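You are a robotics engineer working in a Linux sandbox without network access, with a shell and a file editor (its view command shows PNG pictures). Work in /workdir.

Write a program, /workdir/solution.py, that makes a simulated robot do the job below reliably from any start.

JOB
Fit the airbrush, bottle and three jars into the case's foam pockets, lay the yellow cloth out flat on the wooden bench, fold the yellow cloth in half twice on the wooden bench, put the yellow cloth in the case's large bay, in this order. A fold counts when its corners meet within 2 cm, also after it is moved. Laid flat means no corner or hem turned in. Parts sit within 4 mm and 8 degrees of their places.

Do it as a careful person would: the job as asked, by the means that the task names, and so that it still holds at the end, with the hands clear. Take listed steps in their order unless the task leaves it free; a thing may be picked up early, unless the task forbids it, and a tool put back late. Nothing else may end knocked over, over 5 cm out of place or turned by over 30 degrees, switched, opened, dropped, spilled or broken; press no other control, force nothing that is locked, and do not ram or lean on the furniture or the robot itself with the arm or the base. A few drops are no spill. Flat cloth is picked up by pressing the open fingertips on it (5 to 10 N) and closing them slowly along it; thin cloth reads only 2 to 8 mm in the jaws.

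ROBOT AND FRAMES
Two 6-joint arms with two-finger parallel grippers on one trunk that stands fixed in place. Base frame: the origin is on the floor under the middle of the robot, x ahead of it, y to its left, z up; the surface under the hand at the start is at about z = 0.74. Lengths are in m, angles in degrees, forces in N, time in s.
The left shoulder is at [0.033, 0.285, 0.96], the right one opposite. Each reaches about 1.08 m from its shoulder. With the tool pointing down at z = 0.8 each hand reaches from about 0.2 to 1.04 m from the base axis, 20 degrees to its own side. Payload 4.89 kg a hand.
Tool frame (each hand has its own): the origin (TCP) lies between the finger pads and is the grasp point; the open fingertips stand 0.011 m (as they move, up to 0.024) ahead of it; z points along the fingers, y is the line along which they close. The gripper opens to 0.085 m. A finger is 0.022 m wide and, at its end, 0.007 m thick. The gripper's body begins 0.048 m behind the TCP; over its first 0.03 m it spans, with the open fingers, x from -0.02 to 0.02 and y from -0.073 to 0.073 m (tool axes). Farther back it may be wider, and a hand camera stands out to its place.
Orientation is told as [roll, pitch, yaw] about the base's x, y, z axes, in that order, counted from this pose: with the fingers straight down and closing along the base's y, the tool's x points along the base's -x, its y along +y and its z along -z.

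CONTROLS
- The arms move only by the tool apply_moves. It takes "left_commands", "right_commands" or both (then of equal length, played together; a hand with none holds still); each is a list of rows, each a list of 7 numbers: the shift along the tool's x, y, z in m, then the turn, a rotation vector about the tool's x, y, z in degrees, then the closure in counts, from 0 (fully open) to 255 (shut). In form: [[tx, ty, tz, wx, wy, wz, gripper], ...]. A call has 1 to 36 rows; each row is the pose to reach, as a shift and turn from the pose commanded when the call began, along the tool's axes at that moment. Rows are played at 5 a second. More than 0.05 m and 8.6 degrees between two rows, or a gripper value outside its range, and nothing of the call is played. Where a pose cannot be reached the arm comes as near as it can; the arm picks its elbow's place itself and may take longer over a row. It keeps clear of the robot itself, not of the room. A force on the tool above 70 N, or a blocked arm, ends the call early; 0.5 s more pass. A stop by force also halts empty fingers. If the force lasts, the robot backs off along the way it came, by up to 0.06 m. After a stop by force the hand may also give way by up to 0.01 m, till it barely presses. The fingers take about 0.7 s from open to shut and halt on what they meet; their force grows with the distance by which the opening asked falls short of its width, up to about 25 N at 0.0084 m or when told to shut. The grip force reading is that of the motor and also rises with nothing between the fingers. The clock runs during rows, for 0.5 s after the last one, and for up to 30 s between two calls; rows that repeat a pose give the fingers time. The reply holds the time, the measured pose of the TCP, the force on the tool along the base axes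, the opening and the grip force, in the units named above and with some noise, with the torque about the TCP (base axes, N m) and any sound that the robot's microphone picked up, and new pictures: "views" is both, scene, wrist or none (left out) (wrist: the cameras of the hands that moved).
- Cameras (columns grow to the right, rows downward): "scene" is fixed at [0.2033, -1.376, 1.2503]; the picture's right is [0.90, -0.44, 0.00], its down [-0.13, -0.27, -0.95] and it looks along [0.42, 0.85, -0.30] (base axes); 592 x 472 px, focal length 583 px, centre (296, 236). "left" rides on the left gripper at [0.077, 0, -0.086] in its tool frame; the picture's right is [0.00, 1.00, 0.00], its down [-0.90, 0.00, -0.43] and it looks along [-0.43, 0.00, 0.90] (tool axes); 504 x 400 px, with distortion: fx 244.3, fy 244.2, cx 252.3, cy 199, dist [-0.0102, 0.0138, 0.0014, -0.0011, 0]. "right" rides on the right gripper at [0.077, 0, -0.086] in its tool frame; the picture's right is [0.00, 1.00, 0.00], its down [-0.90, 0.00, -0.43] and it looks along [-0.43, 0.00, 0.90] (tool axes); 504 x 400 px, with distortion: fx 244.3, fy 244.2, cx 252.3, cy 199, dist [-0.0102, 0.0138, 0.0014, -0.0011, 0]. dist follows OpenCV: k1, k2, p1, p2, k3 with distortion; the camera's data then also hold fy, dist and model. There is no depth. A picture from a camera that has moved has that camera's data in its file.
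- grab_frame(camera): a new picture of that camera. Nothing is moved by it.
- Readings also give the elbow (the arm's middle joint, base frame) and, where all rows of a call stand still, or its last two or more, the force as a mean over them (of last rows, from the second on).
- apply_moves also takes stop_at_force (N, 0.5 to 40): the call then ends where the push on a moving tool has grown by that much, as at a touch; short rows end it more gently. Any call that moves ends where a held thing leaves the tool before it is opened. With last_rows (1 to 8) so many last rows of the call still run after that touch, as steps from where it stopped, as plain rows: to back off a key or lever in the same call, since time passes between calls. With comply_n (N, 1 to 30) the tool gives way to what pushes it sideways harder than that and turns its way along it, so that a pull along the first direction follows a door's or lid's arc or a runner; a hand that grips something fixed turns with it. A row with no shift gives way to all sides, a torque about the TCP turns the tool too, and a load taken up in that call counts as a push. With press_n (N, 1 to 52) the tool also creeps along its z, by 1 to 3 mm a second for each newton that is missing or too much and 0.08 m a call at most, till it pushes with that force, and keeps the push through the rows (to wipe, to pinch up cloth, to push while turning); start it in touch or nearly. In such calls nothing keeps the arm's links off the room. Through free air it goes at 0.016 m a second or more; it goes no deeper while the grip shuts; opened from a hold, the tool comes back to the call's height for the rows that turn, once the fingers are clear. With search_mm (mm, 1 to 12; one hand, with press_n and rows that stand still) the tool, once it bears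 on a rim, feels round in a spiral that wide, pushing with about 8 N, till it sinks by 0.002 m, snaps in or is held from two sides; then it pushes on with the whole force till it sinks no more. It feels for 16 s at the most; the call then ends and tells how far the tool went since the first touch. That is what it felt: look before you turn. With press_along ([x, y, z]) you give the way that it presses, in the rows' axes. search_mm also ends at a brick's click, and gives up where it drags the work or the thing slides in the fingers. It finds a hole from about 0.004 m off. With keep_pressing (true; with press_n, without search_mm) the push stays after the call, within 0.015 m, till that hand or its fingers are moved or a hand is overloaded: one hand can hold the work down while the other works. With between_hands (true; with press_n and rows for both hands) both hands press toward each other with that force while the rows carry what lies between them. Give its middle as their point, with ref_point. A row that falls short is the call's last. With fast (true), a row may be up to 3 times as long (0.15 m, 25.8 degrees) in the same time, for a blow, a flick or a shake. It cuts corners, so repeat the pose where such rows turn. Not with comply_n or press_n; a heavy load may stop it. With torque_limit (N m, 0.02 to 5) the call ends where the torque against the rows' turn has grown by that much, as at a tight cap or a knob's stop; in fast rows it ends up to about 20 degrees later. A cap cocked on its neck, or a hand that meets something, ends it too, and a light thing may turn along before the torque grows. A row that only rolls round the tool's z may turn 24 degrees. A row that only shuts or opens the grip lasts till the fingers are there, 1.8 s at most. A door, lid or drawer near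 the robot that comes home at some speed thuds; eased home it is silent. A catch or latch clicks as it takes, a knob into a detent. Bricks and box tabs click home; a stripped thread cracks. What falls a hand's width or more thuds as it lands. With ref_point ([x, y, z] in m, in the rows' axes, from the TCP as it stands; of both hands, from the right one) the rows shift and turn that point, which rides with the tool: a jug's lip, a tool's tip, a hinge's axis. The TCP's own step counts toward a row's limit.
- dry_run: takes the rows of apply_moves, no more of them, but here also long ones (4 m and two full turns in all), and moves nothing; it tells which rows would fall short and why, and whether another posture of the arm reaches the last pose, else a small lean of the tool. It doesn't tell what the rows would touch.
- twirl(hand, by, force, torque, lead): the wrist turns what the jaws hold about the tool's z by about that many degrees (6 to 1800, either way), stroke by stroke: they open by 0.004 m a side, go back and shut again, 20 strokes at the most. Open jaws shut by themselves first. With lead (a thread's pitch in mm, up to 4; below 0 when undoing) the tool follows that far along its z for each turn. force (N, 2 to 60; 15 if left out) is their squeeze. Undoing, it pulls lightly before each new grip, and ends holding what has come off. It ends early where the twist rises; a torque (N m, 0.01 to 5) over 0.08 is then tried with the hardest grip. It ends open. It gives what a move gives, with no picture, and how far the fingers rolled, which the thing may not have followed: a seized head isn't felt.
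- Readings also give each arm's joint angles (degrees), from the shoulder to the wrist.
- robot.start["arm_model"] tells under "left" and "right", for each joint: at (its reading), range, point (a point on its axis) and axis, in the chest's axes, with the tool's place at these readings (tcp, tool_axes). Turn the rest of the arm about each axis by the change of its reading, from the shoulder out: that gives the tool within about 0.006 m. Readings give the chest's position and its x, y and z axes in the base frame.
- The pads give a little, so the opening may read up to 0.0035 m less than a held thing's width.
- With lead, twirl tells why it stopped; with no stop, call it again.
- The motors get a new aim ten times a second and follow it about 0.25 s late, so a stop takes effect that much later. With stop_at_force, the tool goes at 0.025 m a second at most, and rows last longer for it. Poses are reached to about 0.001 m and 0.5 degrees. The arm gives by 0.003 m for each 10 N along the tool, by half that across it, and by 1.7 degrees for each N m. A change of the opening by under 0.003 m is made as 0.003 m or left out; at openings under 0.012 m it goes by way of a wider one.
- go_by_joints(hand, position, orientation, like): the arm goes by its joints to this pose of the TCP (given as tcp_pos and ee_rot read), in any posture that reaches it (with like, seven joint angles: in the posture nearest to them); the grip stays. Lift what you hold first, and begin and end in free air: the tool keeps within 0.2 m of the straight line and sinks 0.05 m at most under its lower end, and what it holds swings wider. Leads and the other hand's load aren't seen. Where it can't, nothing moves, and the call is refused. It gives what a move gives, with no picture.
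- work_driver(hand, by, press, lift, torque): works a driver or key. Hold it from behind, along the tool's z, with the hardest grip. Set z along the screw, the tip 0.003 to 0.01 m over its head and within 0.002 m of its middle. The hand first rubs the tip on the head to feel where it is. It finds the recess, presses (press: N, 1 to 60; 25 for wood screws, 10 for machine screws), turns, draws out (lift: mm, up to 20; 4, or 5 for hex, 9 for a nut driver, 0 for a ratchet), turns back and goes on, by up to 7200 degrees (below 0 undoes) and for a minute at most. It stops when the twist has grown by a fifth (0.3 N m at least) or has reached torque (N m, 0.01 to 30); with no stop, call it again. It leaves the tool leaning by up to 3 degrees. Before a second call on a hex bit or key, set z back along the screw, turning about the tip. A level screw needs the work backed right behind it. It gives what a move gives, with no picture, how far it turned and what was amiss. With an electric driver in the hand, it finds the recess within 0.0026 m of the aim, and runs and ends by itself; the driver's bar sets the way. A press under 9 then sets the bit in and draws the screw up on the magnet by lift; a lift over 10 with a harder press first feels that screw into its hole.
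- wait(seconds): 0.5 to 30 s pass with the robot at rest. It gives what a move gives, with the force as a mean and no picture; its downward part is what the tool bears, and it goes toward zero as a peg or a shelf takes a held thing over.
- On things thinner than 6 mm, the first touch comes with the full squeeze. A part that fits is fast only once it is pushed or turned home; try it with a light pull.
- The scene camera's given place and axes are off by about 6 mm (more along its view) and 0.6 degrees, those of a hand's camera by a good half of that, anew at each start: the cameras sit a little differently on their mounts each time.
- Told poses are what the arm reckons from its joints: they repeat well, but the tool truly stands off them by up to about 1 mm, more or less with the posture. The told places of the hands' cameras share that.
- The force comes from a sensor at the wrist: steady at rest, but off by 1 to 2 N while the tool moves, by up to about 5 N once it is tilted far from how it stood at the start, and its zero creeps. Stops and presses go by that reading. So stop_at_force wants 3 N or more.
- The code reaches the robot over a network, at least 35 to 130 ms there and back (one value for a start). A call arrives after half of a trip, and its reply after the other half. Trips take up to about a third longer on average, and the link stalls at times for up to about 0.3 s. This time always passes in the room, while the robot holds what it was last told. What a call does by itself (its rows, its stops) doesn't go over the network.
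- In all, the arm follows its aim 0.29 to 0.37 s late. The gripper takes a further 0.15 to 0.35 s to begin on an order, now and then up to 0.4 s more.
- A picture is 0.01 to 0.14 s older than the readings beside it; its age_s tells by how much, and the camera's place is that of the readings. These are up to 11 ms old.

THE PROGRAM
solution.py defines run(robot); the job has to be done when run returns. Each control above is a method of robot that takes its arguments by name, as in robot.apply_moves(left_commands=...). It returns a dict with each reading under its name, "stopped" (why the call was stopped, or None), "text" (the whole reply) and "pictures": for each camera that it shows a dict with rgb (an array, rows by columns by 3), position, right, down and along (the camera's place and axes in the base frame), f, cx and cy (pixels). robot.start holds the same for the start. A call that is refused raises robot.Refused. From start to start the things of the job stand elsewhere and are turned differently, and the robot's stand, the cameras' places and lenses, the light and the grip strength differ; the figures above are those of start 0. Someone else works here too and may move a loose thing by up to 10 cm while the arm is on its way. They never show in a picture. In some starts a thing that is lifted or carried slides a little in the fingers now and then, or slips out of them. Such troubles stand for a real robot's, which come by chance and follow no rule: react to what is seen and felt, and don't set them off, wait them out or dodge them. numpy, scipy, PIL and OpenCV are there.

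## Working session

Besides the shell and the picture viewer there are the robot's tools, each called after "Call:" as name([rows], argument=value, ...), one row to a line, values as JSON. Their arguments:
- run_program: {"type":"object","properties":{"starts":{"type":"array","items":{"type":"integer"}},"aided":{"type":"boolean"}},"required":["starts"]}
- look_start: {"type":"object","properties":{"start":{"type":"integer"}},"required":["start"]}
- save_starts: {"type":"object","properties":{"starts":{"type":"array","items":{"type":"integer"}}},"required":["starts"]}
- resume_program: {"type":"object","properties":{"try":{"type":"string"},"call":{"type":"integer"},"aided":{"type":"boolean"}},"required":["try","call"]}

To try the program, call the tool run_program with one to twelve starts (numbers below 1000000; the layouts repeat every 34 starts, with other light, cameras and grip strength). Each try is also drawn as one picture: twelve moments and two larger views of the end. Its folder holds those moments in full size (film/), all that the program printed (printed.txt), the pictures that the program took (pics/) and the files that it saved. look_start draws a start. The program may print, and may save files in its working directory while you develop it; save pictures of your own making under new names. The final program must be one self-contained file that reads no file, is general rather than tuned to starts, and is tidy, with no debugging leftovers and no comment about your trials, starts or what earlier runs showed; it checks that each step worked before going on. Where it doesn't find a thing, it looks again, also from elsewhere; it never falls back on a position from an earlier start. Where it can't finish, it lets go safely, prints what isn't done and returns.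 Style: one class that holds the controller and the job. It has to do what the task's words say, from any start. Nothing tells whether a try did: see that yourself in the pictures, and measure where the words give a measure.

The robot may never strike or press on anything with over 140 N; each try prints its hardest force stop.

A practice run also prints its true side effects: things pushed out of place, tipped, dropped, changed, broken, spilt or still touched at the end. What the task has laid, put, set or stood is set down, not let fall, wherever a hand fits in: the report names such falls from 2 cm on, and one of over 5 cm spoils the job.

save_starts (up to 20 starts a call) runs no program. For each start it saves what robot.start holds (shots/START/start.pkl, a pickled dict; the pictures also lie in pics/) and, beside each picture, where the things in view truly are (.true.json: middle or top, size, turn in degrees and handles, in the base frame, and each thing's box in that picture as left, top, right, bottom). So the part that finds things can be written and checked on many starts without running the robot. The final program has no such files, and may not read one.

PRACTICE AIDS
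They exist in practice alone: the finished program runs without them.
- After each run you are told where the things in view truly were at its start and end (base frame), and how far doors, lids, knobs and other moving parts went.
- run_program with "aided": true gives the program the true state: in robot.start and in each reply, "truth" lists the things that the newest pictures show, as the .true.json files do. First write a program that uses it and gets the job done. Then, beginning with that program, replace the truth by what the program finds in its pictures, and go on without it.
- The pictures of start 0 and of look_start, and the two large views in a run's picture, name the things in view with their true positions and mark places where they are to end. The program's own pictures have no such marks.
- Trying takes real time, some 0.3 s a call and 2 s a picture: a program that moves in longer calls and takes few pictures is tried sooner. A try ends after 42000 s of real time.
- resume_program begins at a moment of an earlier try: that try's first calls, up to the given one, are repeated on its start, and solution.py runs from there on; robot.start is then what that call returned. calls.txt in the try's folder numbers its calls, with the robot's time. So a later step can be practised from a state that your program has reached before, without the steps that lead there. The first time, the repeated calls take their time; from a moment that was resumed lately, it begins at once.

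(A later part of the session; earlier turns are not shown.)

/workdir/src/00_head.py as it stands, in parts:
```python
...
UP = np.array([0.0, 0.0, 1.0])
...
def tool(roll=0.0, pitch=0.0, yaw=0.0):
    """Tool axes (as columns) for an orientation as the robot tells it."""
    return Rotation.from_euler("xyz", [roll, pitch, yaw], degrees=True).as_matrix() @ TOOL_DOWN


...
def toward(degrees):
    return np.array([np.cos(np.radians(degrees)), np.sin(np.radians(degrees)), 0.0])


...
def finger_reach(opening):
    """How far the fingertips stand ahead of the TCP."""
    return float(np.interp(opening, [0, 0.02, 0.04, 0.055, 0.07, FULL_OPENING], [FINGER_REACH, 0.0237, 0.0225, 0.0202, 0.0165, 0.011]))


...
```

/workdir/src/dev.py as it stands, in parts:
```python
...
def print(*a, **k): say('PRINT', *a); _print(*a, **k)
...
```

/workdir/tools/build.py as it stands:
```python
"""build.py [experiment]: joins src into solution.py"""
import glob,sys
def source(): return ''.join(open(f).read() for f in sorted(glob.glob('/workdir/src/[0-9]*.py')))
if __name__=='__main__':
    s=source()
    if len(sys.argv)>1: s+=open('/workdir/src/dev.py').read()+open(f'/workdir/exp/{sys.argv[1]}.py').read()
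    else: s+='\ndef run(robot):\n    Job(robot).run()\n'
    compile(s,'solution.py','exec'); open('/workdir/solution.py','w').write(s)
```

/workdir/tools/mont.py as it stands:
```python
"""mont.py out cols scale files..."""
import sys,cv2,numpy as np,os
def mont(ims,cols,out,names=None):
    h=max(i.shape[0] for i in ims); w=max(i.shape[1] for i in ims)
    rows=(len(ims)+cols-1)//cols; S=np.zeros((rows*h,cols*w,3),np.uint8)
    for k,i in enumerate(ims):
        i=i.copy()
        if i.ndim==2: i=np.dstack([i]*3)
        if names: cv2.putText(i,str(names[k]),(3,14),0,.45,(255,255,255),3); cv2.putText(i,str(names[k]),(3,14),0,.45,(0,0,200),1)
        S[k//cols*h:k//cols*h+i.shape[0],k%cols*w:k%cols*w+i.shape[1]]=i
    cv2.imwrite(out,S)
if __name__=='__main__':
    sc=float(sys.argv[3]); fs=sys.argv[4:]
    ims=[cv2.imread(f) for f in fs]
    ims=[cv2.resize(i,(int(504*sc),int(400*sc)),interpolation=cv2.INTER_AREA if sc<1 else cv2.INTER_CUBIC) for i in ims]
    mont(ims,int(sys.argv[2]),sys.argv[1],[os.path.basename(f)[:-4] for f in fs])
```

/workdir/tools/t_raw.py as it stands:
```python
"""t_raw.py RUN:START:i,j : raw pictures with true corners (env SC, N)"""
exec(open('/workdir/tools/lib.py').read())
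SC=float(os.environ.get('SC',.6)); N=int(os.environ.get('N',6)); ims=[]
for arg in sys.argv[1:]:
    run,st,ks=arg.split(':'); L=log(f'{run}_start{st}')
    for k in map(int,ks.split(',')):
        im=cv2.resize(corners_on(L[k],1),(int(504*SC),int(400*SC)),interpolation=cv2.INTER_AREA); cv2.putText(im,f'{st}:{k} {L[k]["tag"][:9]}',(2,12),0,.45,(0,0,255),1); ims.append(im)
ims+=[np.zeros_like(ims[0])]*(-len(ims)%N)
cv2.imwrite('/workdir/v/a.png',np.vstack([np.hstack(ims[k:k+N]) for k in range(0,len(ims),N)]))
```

```bash
cd /workdir; stat -c '%y %n' runs/065_start1{37,39,59}/film | cut -c12-19,36-; timeout 100 python3 - <<'E'
exec(open('/workdir/tools/lib.py').read()); import re
num=lambda s:np.array(eval(s))
for d in sorted(glob.glob('/workdir/runs/065_start*'))+sorted(glob.glob('/workdir/runs/056_start*')):
    L=open(d+'/dev.txt').read().split('\n'); a=0
    for k,l in enumerate(L):
        if l.startswith('SHAPE'): a=float(l.split()[3]); sz=re.search(r'size \[(.*?)\]',l)[1].split()
        if l.startswith('PINCH scoop') and a>.4:
            out=toward(float(re.search(r'out (\S+)',l)[1])); w=l.split('w=')[-1]; rows=[x for x in L[k-10:k] if x.startswith('   [')]; txt=''
            for tag in ('press touch_down','play_pressing scoop'):
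                x=[x for x in rows if tag in x and 'T=' in x][-1]; m=re.search(r'\] (\w) (\[.*?\]) (\[.*?\]) w=(\S+) F=(\[.*?\]) T=(\[.*?\])',x); p,rot,wd,F,T=num(m[2]),num(m[3]),float(m[4]),num(m[5]),num(m[6])
                R=tool(*rot); s=np.sign(R[:,1]@out); tip=lambda sg,x=0:(p+R@[x,sg*s*(wd+.007)/2,finger_reach(wd)])[2]-.74
                T=T-np.cross(R[:,2]*finger_reach(wd),F); arm=-(T@np.cross(UP,out))/F[2]
                txt+=f' |{m[1]} o{1000*tip(1):4.1f} i{1000*tip(-1):4.1f} p{np.degrees(R[2,0]):4.1f} Fz{F[2]:5.1f} Fo{F@out:4.1f} at{1000*arm:4.0f}'
            print(d[-3:],'x%.2f'%p[0],'w',w,'L',max(map(float,sz)),txt)
E
```

```text
18:37:53 runs/065_start137/film
20:08:16 runs/065_start139/film
20:08:15 runs/065_start159/filmTraceback (most recent call last):
  File "<stdin>", line 10, in <module>
IndexError: list index out of range
```

```bash
cd /workdir; rm -f v/a.png; SC=.55 N=6 timeout 100 python3 tools/t_raw.py 065:137:152,155 065:139:135,138,173,176 065:142:97,100,146,197 065:146:223,282,285,309 065:150:110,136 065:152:147,175
```

```text
(no output)
```

View /workdir/v/a.png

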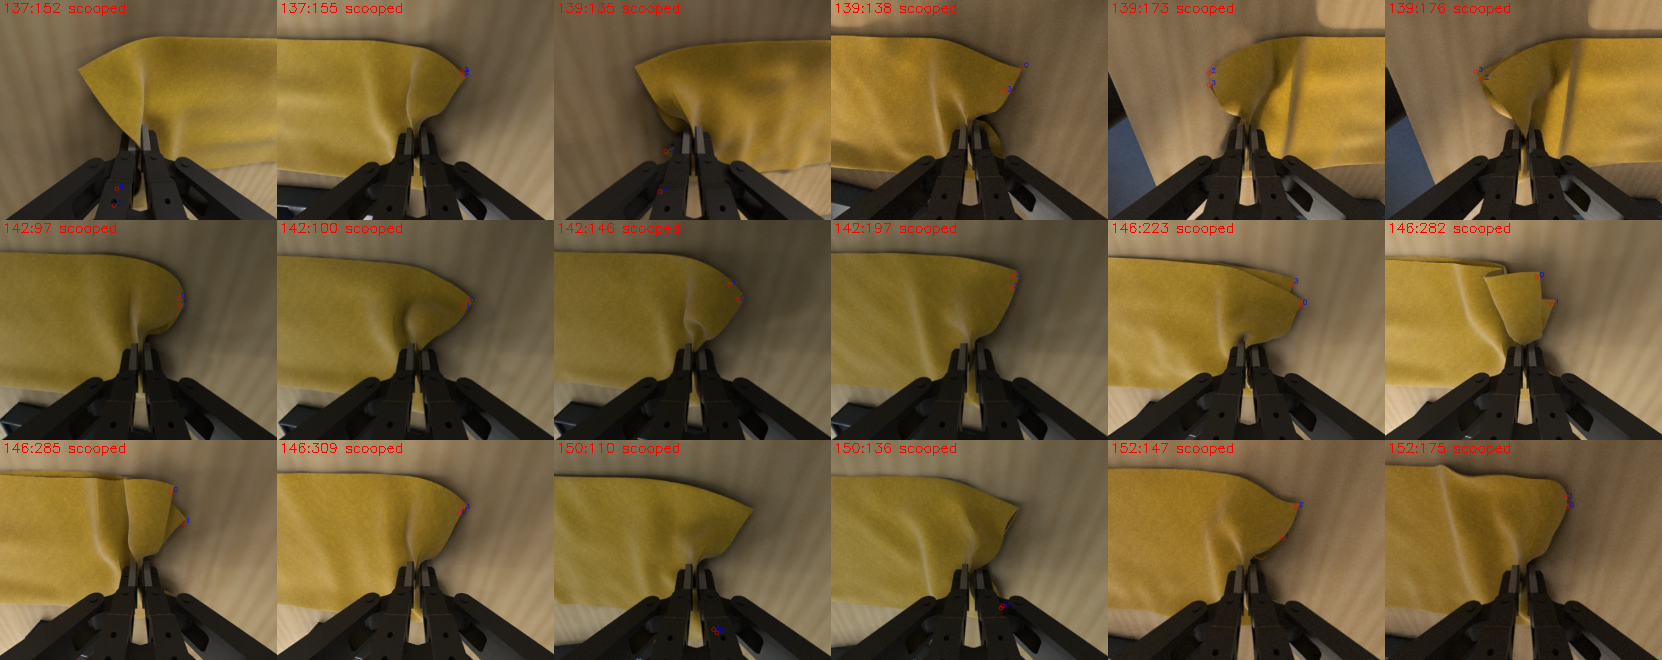

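```bash
cd /workdir; grep -B7 "^PINCH scoop" runs/065_start142/dev.txt | head -8 | cut -c1-260; cat > tools/scoops2.py <<'E'
exec(open('/workdir/tools/lib.py').read()); import re
num=lambda s:np.array(eval(s)); lo,hi=float(sys.argv[1]),float(sys.argv[2])
for d in [d for r in sys.argv[3:] for d in sorted(glob.glob(f'/workdir/runs/{r}_start*'))]:
    L=open(d+'/dev.txt').read().split('\n'); a=0
    for k,l in enumerate(L):
        if l.startswith('SHAPE'): a=float(l.split()[3]); sz=re.search(r'size \[(.*?)\]',l)[1].split()
        if l.startswith('PINCH scoop') and lo<a<hi:
            out=toward(float(re.search(r'out (\S+)',l)[1])); w=l.split('w=')[-1]; rows=[x for x in L[k-10:k] if x.startswith('   [')]; txt=''
            for x in rows[-3:-1]:
                m=re.search(r'\] (\w) (\[.*?\]) (\[.*?\]) w=(\S+) F=(\[.*?\]) T=(\[.*?\])',x); p,rot,wd,F,T=num(m[2]),num(m[3]),float(m[4]),num(m[5]),num(m[6])
                R=tool(*rot); s=np.sign(R[:,1]@out); tip=lambda sg,x=0:(p+R@[x,sg*s*(wd+.007)/2,finger_reach(wd)])[2]-.74
                T=T-np.cross(R[:,2]*finger_reach(wd),F); arm=-(T@np.cross(UP,out))/F[2]
                txt+=f' |o{1000*tip(1):4.1f} i{1000*tip(-1):4.1f} p{np.degrees(R[2,0]):4.1f} Fz{F[2]:5.1f} Fo{F@out:4.1f} at{1000*arm:4.0f}'
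            rel=np.array(eval(re.search(r'(\[\[.*\]\])',L[k-1])[1])); near=sorted(rel,key=lambda c:abs(c[1]))[:2 if a>.4 else 4]
            print(d[-3:],m[1],'x%.2f'%p[0],'w',w,txt,str(np.int32(near).tolist()).replace(' ',''))
E
timeout 100 python3 tools/scoops2.py .4 .6 065 056
```

```text
   [508 967/2458] l [0.7996, 0.0503, 0.7878] [-2.0, 0.0, -89.0] w=0.0493 F=[0.3, 0.8, -0.3] move come lee 0.078 
   [509 969/2460] l [0.8004, 0.0511, 0.7679] [-2.0, 0.0, -89.0] w=0.0493 F=[0.4, 0.4, -0.8] move through lee 0.059 
   [510 971/2466] l [0.8003, 0.0509, 0.7636] [-1.8, -0.1, -88.9] w=0.05 F=[0.9, 1.9, 10.3] T=[-0.06, 0.13, 0.03] play_pressing press lee 0.058 
   [511 974/2484] l [0.78, 0.0502, 0.7667] [-8.0, 0.0, -88.6] w=0.0032 F=[3.1, 0.9, 7.3] T=[-0.03, 0.15, 0.0] play_pressing scoop lee 0.052 
   [512 976/2491] l [0.7777, 0.0501, 0.7816] [-8.3, 0.1, -88.7] w=0.0032 F=[0.5, 0.9, -1.4] move shift lee 0.057 
  look 97 left scooped call 514
REL scooped left w 3.2 [[50.0, 37.0, 36.0], [43.0, 39.0, 35.0], [79.0, -285.0, 83.0], [80.0, -285.0, 82.0]] spread 329
PINCH scoop False thick 2.0 [('l', [775.0, 50.0])] out 1 w=3.2
137 r x0.73 w 2.5  |o-0.1 i 2.1 p-0.1 Fz  9.9 Fo-3.0 at  31 |o 1.2 i 2.6 p 0.0 Fz  9.2 Fo 2.1 at   5 [[-48,-22,-17],[-50,-22,-2]]
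137 l x0.74 w 4.3  |o 0.3 i 1.9 p 0.0 Fz  9.8 Fo-0.3 at   3 |o 1.0 i 2.6 p 0.1 Fz  7.1 Fo 2.1 at -15 [[59,36,20],[57,37,19]]
139 r x0.73 w 2.7  |o-0.0 i 1.9 p 0.2 Fz 10.2 Fo-2.6 at  -9 |o 1.2 i 2.9 p 0.2 Fz  8.1 Fo 2.3 at   4 [[-35,-32,36],[-63,-35,6]]
139 l x0.74 w 3.5  |o-0.0 i 1.9 p 0.0 Fz  9.8 Fo-0.3 at   1 |o 1.1 i 2.6 p 0.0 Fz  7.2 Fo 3.4 at -25 [[38,34,35],[63,37,11]]
139 l x0.41 w 3.5  |o-0.1 i 1.8 p 0.1 Fz  8.4 Fo 1.3 at  15 |o 0.8 i 2.5 p-0.1 Fz  6.8 Fo 3.5 at -32 [[48,-30,20],[56,-32,29]]
139 l x0.40 w 4.9  |o-0.2 i 1.8 p 0.0 Fz  8.9 Fo 0.8 at  21 |o 0.4 i 2.1 p 0.1 Fz 14.2 Fo 5.6 at  -1 [[52,-32,19],[55,-42,36]]
139 l x0.45 w 5.1  |o 0.1 i 2.0 p 0.1 Fz  8.1 Fo 2.1 at  11 |o 0.7 i 2.8 p 0.1 Fz  8.2 Fo 4.7 at  -6 [[60,-13,-15],[57,-39,26]]
142 l x0.78 w 3.2  |o 1.7 i 3.5 p-0.1 Fz 10.3 Fo 0.9 at -14 |o 2.4 i 3.9 p 0.0 Fz  7.3 Fo 3.1 at -27 [[50,37,36],[43,39,35]]
142 l x0.78 w 3.6  |o 1.8 i 3.6 p 0.0 Fz  9.0 Fo-0.7 at -18 |o 2.5 i 4.2 p 0.0 Fz  8.1 Fo 3.1 at -17 [[42,44,30],[48,45,28]]
142 l x0.79 w 3.2  |o 1.8 i 3.8 p-0.0 Fz  9.7 Fo-0.4 at -24 |o 2.5 i 4.0 p-0.4 Fz  8.1 Fo 3.7 at -35 [[64,25,9],[54,32,8]]
142 l x0.79 w 6.5  |o 1.8 i 3.8 p 0.0 Fz 10.3 Fo-0.1 at  -4 |o 2.4 i 4.3 p-0.1 Fz  7.4 Fo 5.1 at -23 [[70,31,14],[59,37,35]]
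142 l x0.78 w 6.8  |o 1.7 i 3.5 p 0.2 Fz  9.9 Fo-1.7 at -15 |o 2.4 i 4.3 p-0.1 Fz  8.0 Fo 4.7 at -17 [[65,36,33],[69,38,25]]
145 r x0.72 w 3.2  |o-0.4 i 1.6 p-0.1 Fz  9.0 Fo-1.6 at  -3 |o 0.3 i 2.0 p 0.0 Fz  8.3 Fo 1.9 at   2 [[60,39,34],[52,39,34]]
145 l x0.47 w 6.4  |o-0.4 i 1.5 p 0.1 Fz 10.9 Fo 1.9 at  17 |o 0.1 i 2.1 p-0.2 Fz  9.3 Fo 5.3 at  -5 [[46,-39,30],[59,-40,30]]
145 r x0.73 w 2.4  |o-0.5 i 1.6 p 0.0 Fz  9.4 Fo-0.9 at   8 |o 0.9 i 2.2 p 0.1 Fz  7.6 Fo 1.9 at  -0 [[-66,-27,30],[-46,-34,15]]
145 r x0.73 w 2.4  |o-0.5 i 1.6 p-0.2 Fz 11.1 Fo-1.8 at  14 |o 0.7 i 2.6 p-0.4 Fz  8.5 Fo 2.8 at  -8 [[-47,-12,-10],[-71,-21,5]]
146 l x0.78 w 3.4  |o-0.5 i 1.5 p 0.0 Fz  9.5 Fo-1.2 at   3 |o 0.4 i 1.8 p 0.2 Fz  9.0 Fo 2.5 at  -3 [[64,38,34],[45,48,31]]
146 l x0.78 w 2.7  |o-0.6 i 1.3 p 0.0 Fz  9.2 Fo-1.4 at   4 |o 0.8 i 2.1 p-0.3 Fz  8.2 Fo 2.1 at   3 [[71,8,2],[53,20,6]]
146 l x0.78 w 3.4  |o-0.6 i 1.2 p 0.0 Fz 10.0 Fo-1.2 at   3 |o 0.3 i 1.8 p-0.1 Fz  7.9 Fo 1.9 at -14 [[74,20,6],[52,34,14]]
146 l x0.78 w 4.9  |o-0.6 i 1.5 p-0.0 Fz  8.8 Fo-1.4 at   5 |o 0.3 i 2.1 p-0.2 Fz  6.2 Fo 3.5 at -15 [[56,36,26],[61,38,24]]
148 l x0.78 w 7.2  |o-0.5 i 1.3 p-0.1 Fz 10.8 Fo-1.2 at  11 |o 0.3 i 2.2 p 0.0 Fz  9.3 Fo 3.8 at  15 [[-67,36,28],[-60,39,32]]
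148 l x0.78 w 6.5  |o-0.6 i 1.2 p 0.1 Fz 10.4 Fo-1.2 at  12 |o 0.2 i 2.1 p-0.2 Fz  8.3 Fo 3.0 at  20 [[-58,31,30],[-54,37,32]]
150 l x0.72 w 3.2  |o-0.0 i 1.9 p 0.1 Fz  9.8 Fo 0.6 at -27 |o 0.8 i 2.3 p 0.1 Fz  9.6 Fo 4.6 at -32 [[-45,20,-6],[-58,25,0]]
150 l x0.72 w 4.3  |o-0.0 i 1.9 p-0.1 Fz 10.1 Fo-0.6 at  -6 |o 0.7 i 2.4 p 0.1 Fz  8.9 Fo 3.8 at -19 [[-62,40,34],[-57,41,33]]
150 l x0.72 w 6.5  |o-0.4 i 1.6 p-0.1 Fz 10.7 Fo 0.5 at -31 |o 0.8 i 2.5 p-0.1 Fz  8.2 Fo 5.8 at -45 [[-74,29,4],[-64,34,15]]
152 l x0.78 w 3.2  |o-0.7 i 1.3 p-0.1 Fz 11.3 Fo-0.9 at -11 |o 0.4 i 2.1 p-0.2 Fz  8.3 Fo 3.4 at -22 [[33,34,33],[63,37,18]]
152 l x0.78 w 6.5  |o-0.4 i 1.5 p-0.1 Fz  9.4 Fo-0.5 at  -1 |o 0.2 i 2.1 p-0.2 Fz  8.2 Fo 3.9 at  -9 [[68,34,30],[61,36,29]]
154 l x0.47 w 7.3  |o-0.3 i 1.9 p-0.0 Fz  8.9 Fo 0.1 at  35 |o 0.4 i 2.3 p-0.1 Fz  8.1 Fo 4.2 at  13 [[68,-32,30],[60,-38,33]]
155 l x0.44 w 2.8  |o-0.1 i 1.9 p-0.1 Fz 11.8 Fo 1.4 at  11 |o 0.9 i 2.3 p-0.1 Fz  8.8 Fo 2.3 at  -3 [[72,-6,-20],[40,-33,36]]
158 l x0.45 w 6.4  |o-0.1 i 1.8 p-0.2 Fz 11.4 Fo 0.5 at  32 |o 0.4 i 2.3 p-0.2 Fz  9.0 Fo 3.8 at  17 [[67,-36,17],[45,-39,30]]
159 l x0.72 w 7.3  |o-0.9 i 1.1 p-0.1 Fz  9.9 Fo-0.2 at  -7 |o-0.2 i 1.7 p-0.3 Fz  9.0 Fo 3.9 at   5 [[-70,28,14],[-63,32,14]]
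159 l x0.72 w 4.3  |o-0.8 i 1.0 p 0.0 Fz 10.2 Fo-0.5 at  -4 |o 0.0 i 1.9 p-0.2 Fz  7.0 Fo 2.9 at -16 [[-62,34,13],[-51,39,20]]
104 l x0.44 w 4.4  |o 0.1 i 2.0 p-0.1 Fz  9.5 Fo 0.9 at  13 |o 0.5 i 2.4 p 0.0 Fz  8.0 Fo 4.0 at  -1 [[51,-28,25],[71,-32,16]]
106 l x0.45 w 7.1  |o-0.3 i 1.6 p-0.0 Fz  8.6 Fo 1.5 at  10 |o 0.6 i 2.5 p 0.0 Fz  7.8 Fo 4.6 at  -0 [[69,-31,7],[59,-39,32]]
107 l x0.79 w 4.8  |o 0.6 i 2.4 p 0.1 Fz  9.7 Fo-1.4 at  -6 |o 1.1 i 2.8 p-0.4 Fz  7.4 Fo 3.0 at  -3 [[66,29,16],[70,36,25]]
109 l x0.78 w 4.4  |o 0.2 i 2.2 p-0.1 Fz 10.6 Fo-3.0 at  13 |o 1.0 i 2.5 p 0.1 Fz  7.9 Fo 1.1 at  14 [[72,28,11],[55,29,28]]
110 l x0.43 w 4.4  |o 0.3 i 2.3 p 0.0 Fz  8.9 Fo 1.8 at   9 |o 0.8 i 2.5 p 0.0 Fz  8.4 Fo 3.1 at -14 [[50,-34,22],[49,-36,33]]
110 l x0.43 w 6.4  |o 0.1 i 1.9 p-0.2 Fz  9.1 Fo 1.8 at  -0 |o 0.9 i 2.9 p 0.1 Fz  7.5 Fo 3.6 at   1 [[68,-34,15],[57,-38,31]]
113 r x0.72 w 2.7  |o 0.4 i 2.2 p-0.1 Fz  9.4 Fo-0.3 at -16 |o 1.3 i 2.7 p-0.2 Fz  8.6 Fo 2.8 at  -8 [[-49,12,-3],[-45,-14,10]]
115 l x0.47 w 8.1  |o-0.1 i 1.8 p 0.1 Fz  8.8 Fo 2.2 at  -2 |o 0.3 i 2.4 p-0.3 Fz  8.9 Fo 5.9 at  -8 [[61,-35,31],[55,-38,28]]
122 l x0.78 w 7.2  |o-0.4 i 1.4 p-0.1 Fz 10.6 Fo-0.7 at -18 |o 0.3 i 2.2 p 0.0 Fz  7.5 Fo 4.5 at -10 [[56,39,30],[64,41,23]]
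```

```bash
cd /workdir; timeout 100 python3 tools/scoops2.py .15 .35 065 056 | sed -E 's/\|.*at *-?[0-9]+ //' ; echo; for r in runs/065_start*; do awk -v s=${r: -3} '/^SHAPE/{sh=$2" "$4; match($0,/size.*lack [0-9.]+/); sz=substr($0,RSTART+5,RLENGTH-5)} /^STOW/{n=3; print s, $0, "before:", last} /^TRUE seen/{match($0,/spread.*/); last=substr($0,RSTART,10); if(n>1){n--; print "      #" sh, sz, substr($0,RSTART)}} /^APEX/{print "      "$0}' $r/dev.txt; done | sed -E 's/ +/ /g; s/, /,/g' | cut -c1-170; grep -h "^PINCH scoop" runs/045_start*/dev.txt runs/025_start*/dev.txt 2>/dev/null| awk '{printf "%s ", $NF}'
```

```text
137 l x0.48 w 7.2  [[37,7,12],[46,7,5],[38,12,-1],[38,13,25]]
139 l x0.66 w 9.2  [[-30,2,24],[-26,2,19],[-34,2,13],[-35,12,8]]
142 r x0.53 w 8.3  [[46,3,19],[45,4,25],[40,7,15],[36,11,12]]
142 r x0.52 w 6.8  [[43,10,8],[37,15,23],[18,17,27],[40,34,33]]
146 r x0.53 w 8.4  [[45,9,18],[40,9,16],[34,10,13],[44,11,24]]
148 r x0.52 w 6.0  [[-32,4,16],[-16,10,38],[-44,-12,-28],[-27,14,11]]
148 r x0.53 w 9.2  [[-38,9,22],[-37,9,27],[-32,15,6],[-29,16,12]]
150 r x0.47 w 8.6  [[-39,9,9],[-33,11,6],[-25,22,16],[-26,23,21]]
152 r x0.53 w 7.2  [[31,2,-22],[41,11,24],[42,11,14],[31,17,4]]
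154 r x0.72 w 8.8  [[-40,9,23],[-40,10,31],[-30,12,10],[-33,13,18]]
158 r x0.70 w 8.5  [[-36,9,18],[-35,9,26],[-40,10,-9],[-34,10,16]]
159 r x0.48 w 7.6  [[-42,8,8],[-40,8,5],[-40,9,24],[-35,10,5]]
159 r x0.48 w 5.1  [[-37,-1,-5],[-31,11,7],[-25,12,3],[-27,16,22]]
106 l x0.71 w 7.7  [[-37,2,26],[-34,9,19],[-38,9,25],[-38,9,21]]
107 r x0.53 w 7.7  [[42,8,24],[41,8,25],[42,12,15],[41,12,18]]
110 l x0.70 w 8.5  [[-40,2,18],[-38,3,27],[-42,7,14],[-34,11,10]]
115 r x0.72 w 8.1  [[-40,4,20],[-41,4,25],[-32,10,12],[-38,12,13]]
122 r x0.52 w 8.7  [[31,3,28],[34,4,23],[35,8,19],[42,10,0]]

137 STOW True (['left'],'way 90 out 5') before: spread 11 
 #162 0.25 [170.7 159.1] ex 11.1 lack 5.7 spread 17 [[-6,-3,5],[-4,-4,6],[2,5,9],[8,1,15]]
 APEX (['right'],array([-22. ,-6.6]))
 #163 0.25 [167. 165.7] ex 4.5 lack 3.8 spread 12 [[-7,3,5],[2,-5,5],[3,4,6],[3,-1,8]]
139 STOW True (['left'],'way 91 out -15') before: spread 15 
 #183 0.23 [159.5 156.5] ex 18.0 lack 12.0 spread 29 [[-16,4,5],[2,4,5],[6,0,8],[10,-6,13]]
 APEX None
 #184 0.23 [159.2 156.2] ex 18.3 lack 11.7 spread 29 [[-16,4,5],[2,4,5],[6,0,8],[10,-6,13]]
142 STOW True (['right'],'way 91 out 175') before: spread 11 
 #204 0.24 [169.3 151.2] ex 15.6 lack 6.9 spread 14 [[-1,-5,6],[2,0,5],[-1,4,17],[0,1,7]]
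 APEX None
 #205 0.24 [169.7 151.1] ex 16.0 lack 7.0 spread 14 [[-1,-5,6],[2,0,5],[-1,4,17],[0,1,7]]
142 STOW True (['right'],'way 89 out 175') before: spread 19 
146 STOW True (['right'],'way 90 out 166') before: spread 17 
 #316 0.25 [169.1 162.1] ex 12.0 lack 11.7 spread 18 [[4,8,15],[-4,-2,7],[1,-9,12],[-1,2,12]]
 APEX (['right'],array([-22. ,-6.6]))
 #317 0.25 [168.1 165.5] ex 8.1 lack 6.9 spread 19 [[3,10,14],[-4,-3,5],[2,-8,7],[-1,2,12]]
148 STOW True (['right'],'way -92 out -159') before: spread 24 
 #114 0.26 [167.3 169.8] ex 3.7 lack 7.2 spread 26 [[-4,-1,5],[-6,-12,8],[-4,12,17],[14,2,5]]
 APEX None
 #115 0.26 [167.2 169. ] ex 4.3 lack 7.1 spread 26 [[-4,-1,5],[-6,-12,8],[-4,12,17],[14,2,5]]
148 STOW True None before: spread 26 
148 STOW False None before: spread 26 
 #120 0.25 [167.5 165. ] ex 6.3 lack 10.0 spread 31 [[0,-4,5],[-9,-12,9],[-4,8,19],[13,9,5]]
 #122 0.25 [166.9 165.3] ex 11.8 lack 10.1 spread 23 [[2,-4,5],[-7,-12,7],[-1,9,13],[5,8,5]]
148 STOW True (['right'],'way -89 out -159') before: spread 14 
 #277 0.25 [160.2 169.4] ex 9.3 lack 11.5 spread 22 [[2,8,6],[7,0,5],[-3,-5,23],[-5,-4,21]]
 APEX (['right'],array([-22. ,-6.6]))
 #278 0.26 [167.7 167.7] ex 4.7 lack 4.0 spread 16 [[-4,4,5],[5,6,5],[0,-6,15],[-2,-2,15]]
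150 STOW True (['right'],'way -89 out -161') before: spread 17 
 #185 0.24 [158. 165.9] ex 13.7 lack 11.1 spread 16 [[5,-1,5],[2,-4,20],[-1,3,17],[-7,1,8]]
 APEX (['right'],array([-35. ,-10.5]))
 #186 0.26 [170.7 168.1] ex 2.1 lack 2.8 spread 19 [[5,6,5],[2,-9,16],[0,0,11],[-7,2,8]]
152 STOW True (['right'],'way 88 out 176') before: spread 17 
 #182 0.26 [170.3 163.6] ex 8.7 lack 8.1 spread 21 [[-1,6,19],[7,4,5],[-1,-9,5],[-5,0,16]]
 APEX (['right'],array([-22. ,-6.6]))
 #183 0.26 [170.9 165.6] ex 6.5 lack 5.4 spread 19 [[1,9,18],[3,-5,8],[-1,-6,6],[-3,2,18]]
154 STOW True (['right'],'way 89 out -172') before: spread 14 
 #103 0.25 [162.6 166.7] ex 8.3 lack 10.2 spread 22 [[8,9,10],[-6,-3,19],[-2,-7,21],[0,2,5]]
 APEX (['right'],array([-22. ,-6.6]))
 #104 0.26 [168.6 168.1] ex 4.6 lack 6.3 spread 22 [[9,8,7],[-5,-4,15],[-1,-8,16],[-3,4,5]]
158 STOW True (['right'],'way 87 out 171') before: spread 16 
 #199 0.24 [165.3 159.2] ex 10.1 lack 10.2 spread 16 [[2,1,5],[5,3,7],[-6,2,18],[0,-5,7]]
 APEX (['right'],array([-22. ,-6.6]))
 #200 0.25 [163.1 164.3] ex 7.5 lack 6.7 spread 13 [[-4,1,5],[8,4,6],[-2,0,11],[-2,-5,6]]
159 STOW True (['right'],'way -90 out 178') before: spread 8 [
 #108 0.24 [154.9 166.5] ex 15.8 lack 7.5 spread 26 [[16,1,8],[1,3,7],[-8,0,11],[-9,-4,15]]
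 APEX (['right'],array([-30.,-9.]))
 #109 0.24 [156.1 163.6] ex 15.2 lack 8.3 spread 27 [[17,2,9],[1,4,7],[-8,0,11],[-9,-4,15]]
159 STOW True (['right'],'way -89 out 178') before: spread 15 
 #170 0.25 [169.2 159.1] ex 9.7 lack 9.9 spread 27 [[-8,-5,15],[-4,1,2],[2,15,3],[8,-11,8]]
 #172 0.24 [164.9 161.9] ex 5.5 lack 5.9 spread 32 [[-4,1,7],[3,0,1],[-2,14,3],[3,-16,13]]
w=6.5 w=8.9 w=6.2 w=8.6 w=6.7 w=7.9 w=3.6 w=7.2 w=7.2 w=6.2 w=8.2 w=4.0 w=6.5 w=2.3 w=2.3 w=3.1 w=6.8 w=3.6 w=6.5 w=7.2 w=7.2 w=3.2 w=7.2 w=6.0 w=7.5 w=13.3 w=8.0 w=7.2 w=12.5 w=6.7 w=4.3 w=3.5 w=3.9 w=3.5 w=5.3 w=9.2 w=6.4 w=53.6 w=3.8 w=7.7 w=6.4 w=3.0 w=4.2 w=3.0 
```

```bash
cd /workdir; cat tools/t_flat.py | cut -c1-250; rm -f v/a.png; SC=.55 N=6 timeout 100 python3 tools/t_raw.py 065:139:179,182,183,184 065:142:200,203,204,205 065:148:110,113,114,115 065:159:104,107,108,109 065:142:262,265 065:159:166,169,170 065:150:136,137,138
```

```text
"""t_flat.py RUN[:START] i,j,.. : top views of the cloth"""
exec(open('/workdir/tools/lib.py').read())
ims=[]
for arg in sys.argv[1:]:
  run,ks=arg.rsplit(':',1); run=run.replace(':','_start') if ':' in run else run+'_start41'; L=log(run)
  for k in map(int,ks.split(',')):
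    e=L[k]; c=true(e,'yellow cloth')[0]; im=np.ascontiguousarray(gamma(rect(as_view(e['pic']),c['centre'],0,.23,.23,float(os.environ.get('RES',.001)),.742),1.2))
    cv2.putText(im,f'{run[-2:]}:{k}',(2,14),0,.5,(0,0,255),1); ims.append(im)
N=int(os.environ.get('N',4)); ims+=[np.zeros_like(ims[0])]*(-len(ims)%N)
cv2.imwrite('/workdir/v/a.png',np.vstack([np.hstack(ims[k:k+N]) for k in range(0,len(ims),N)]))
```

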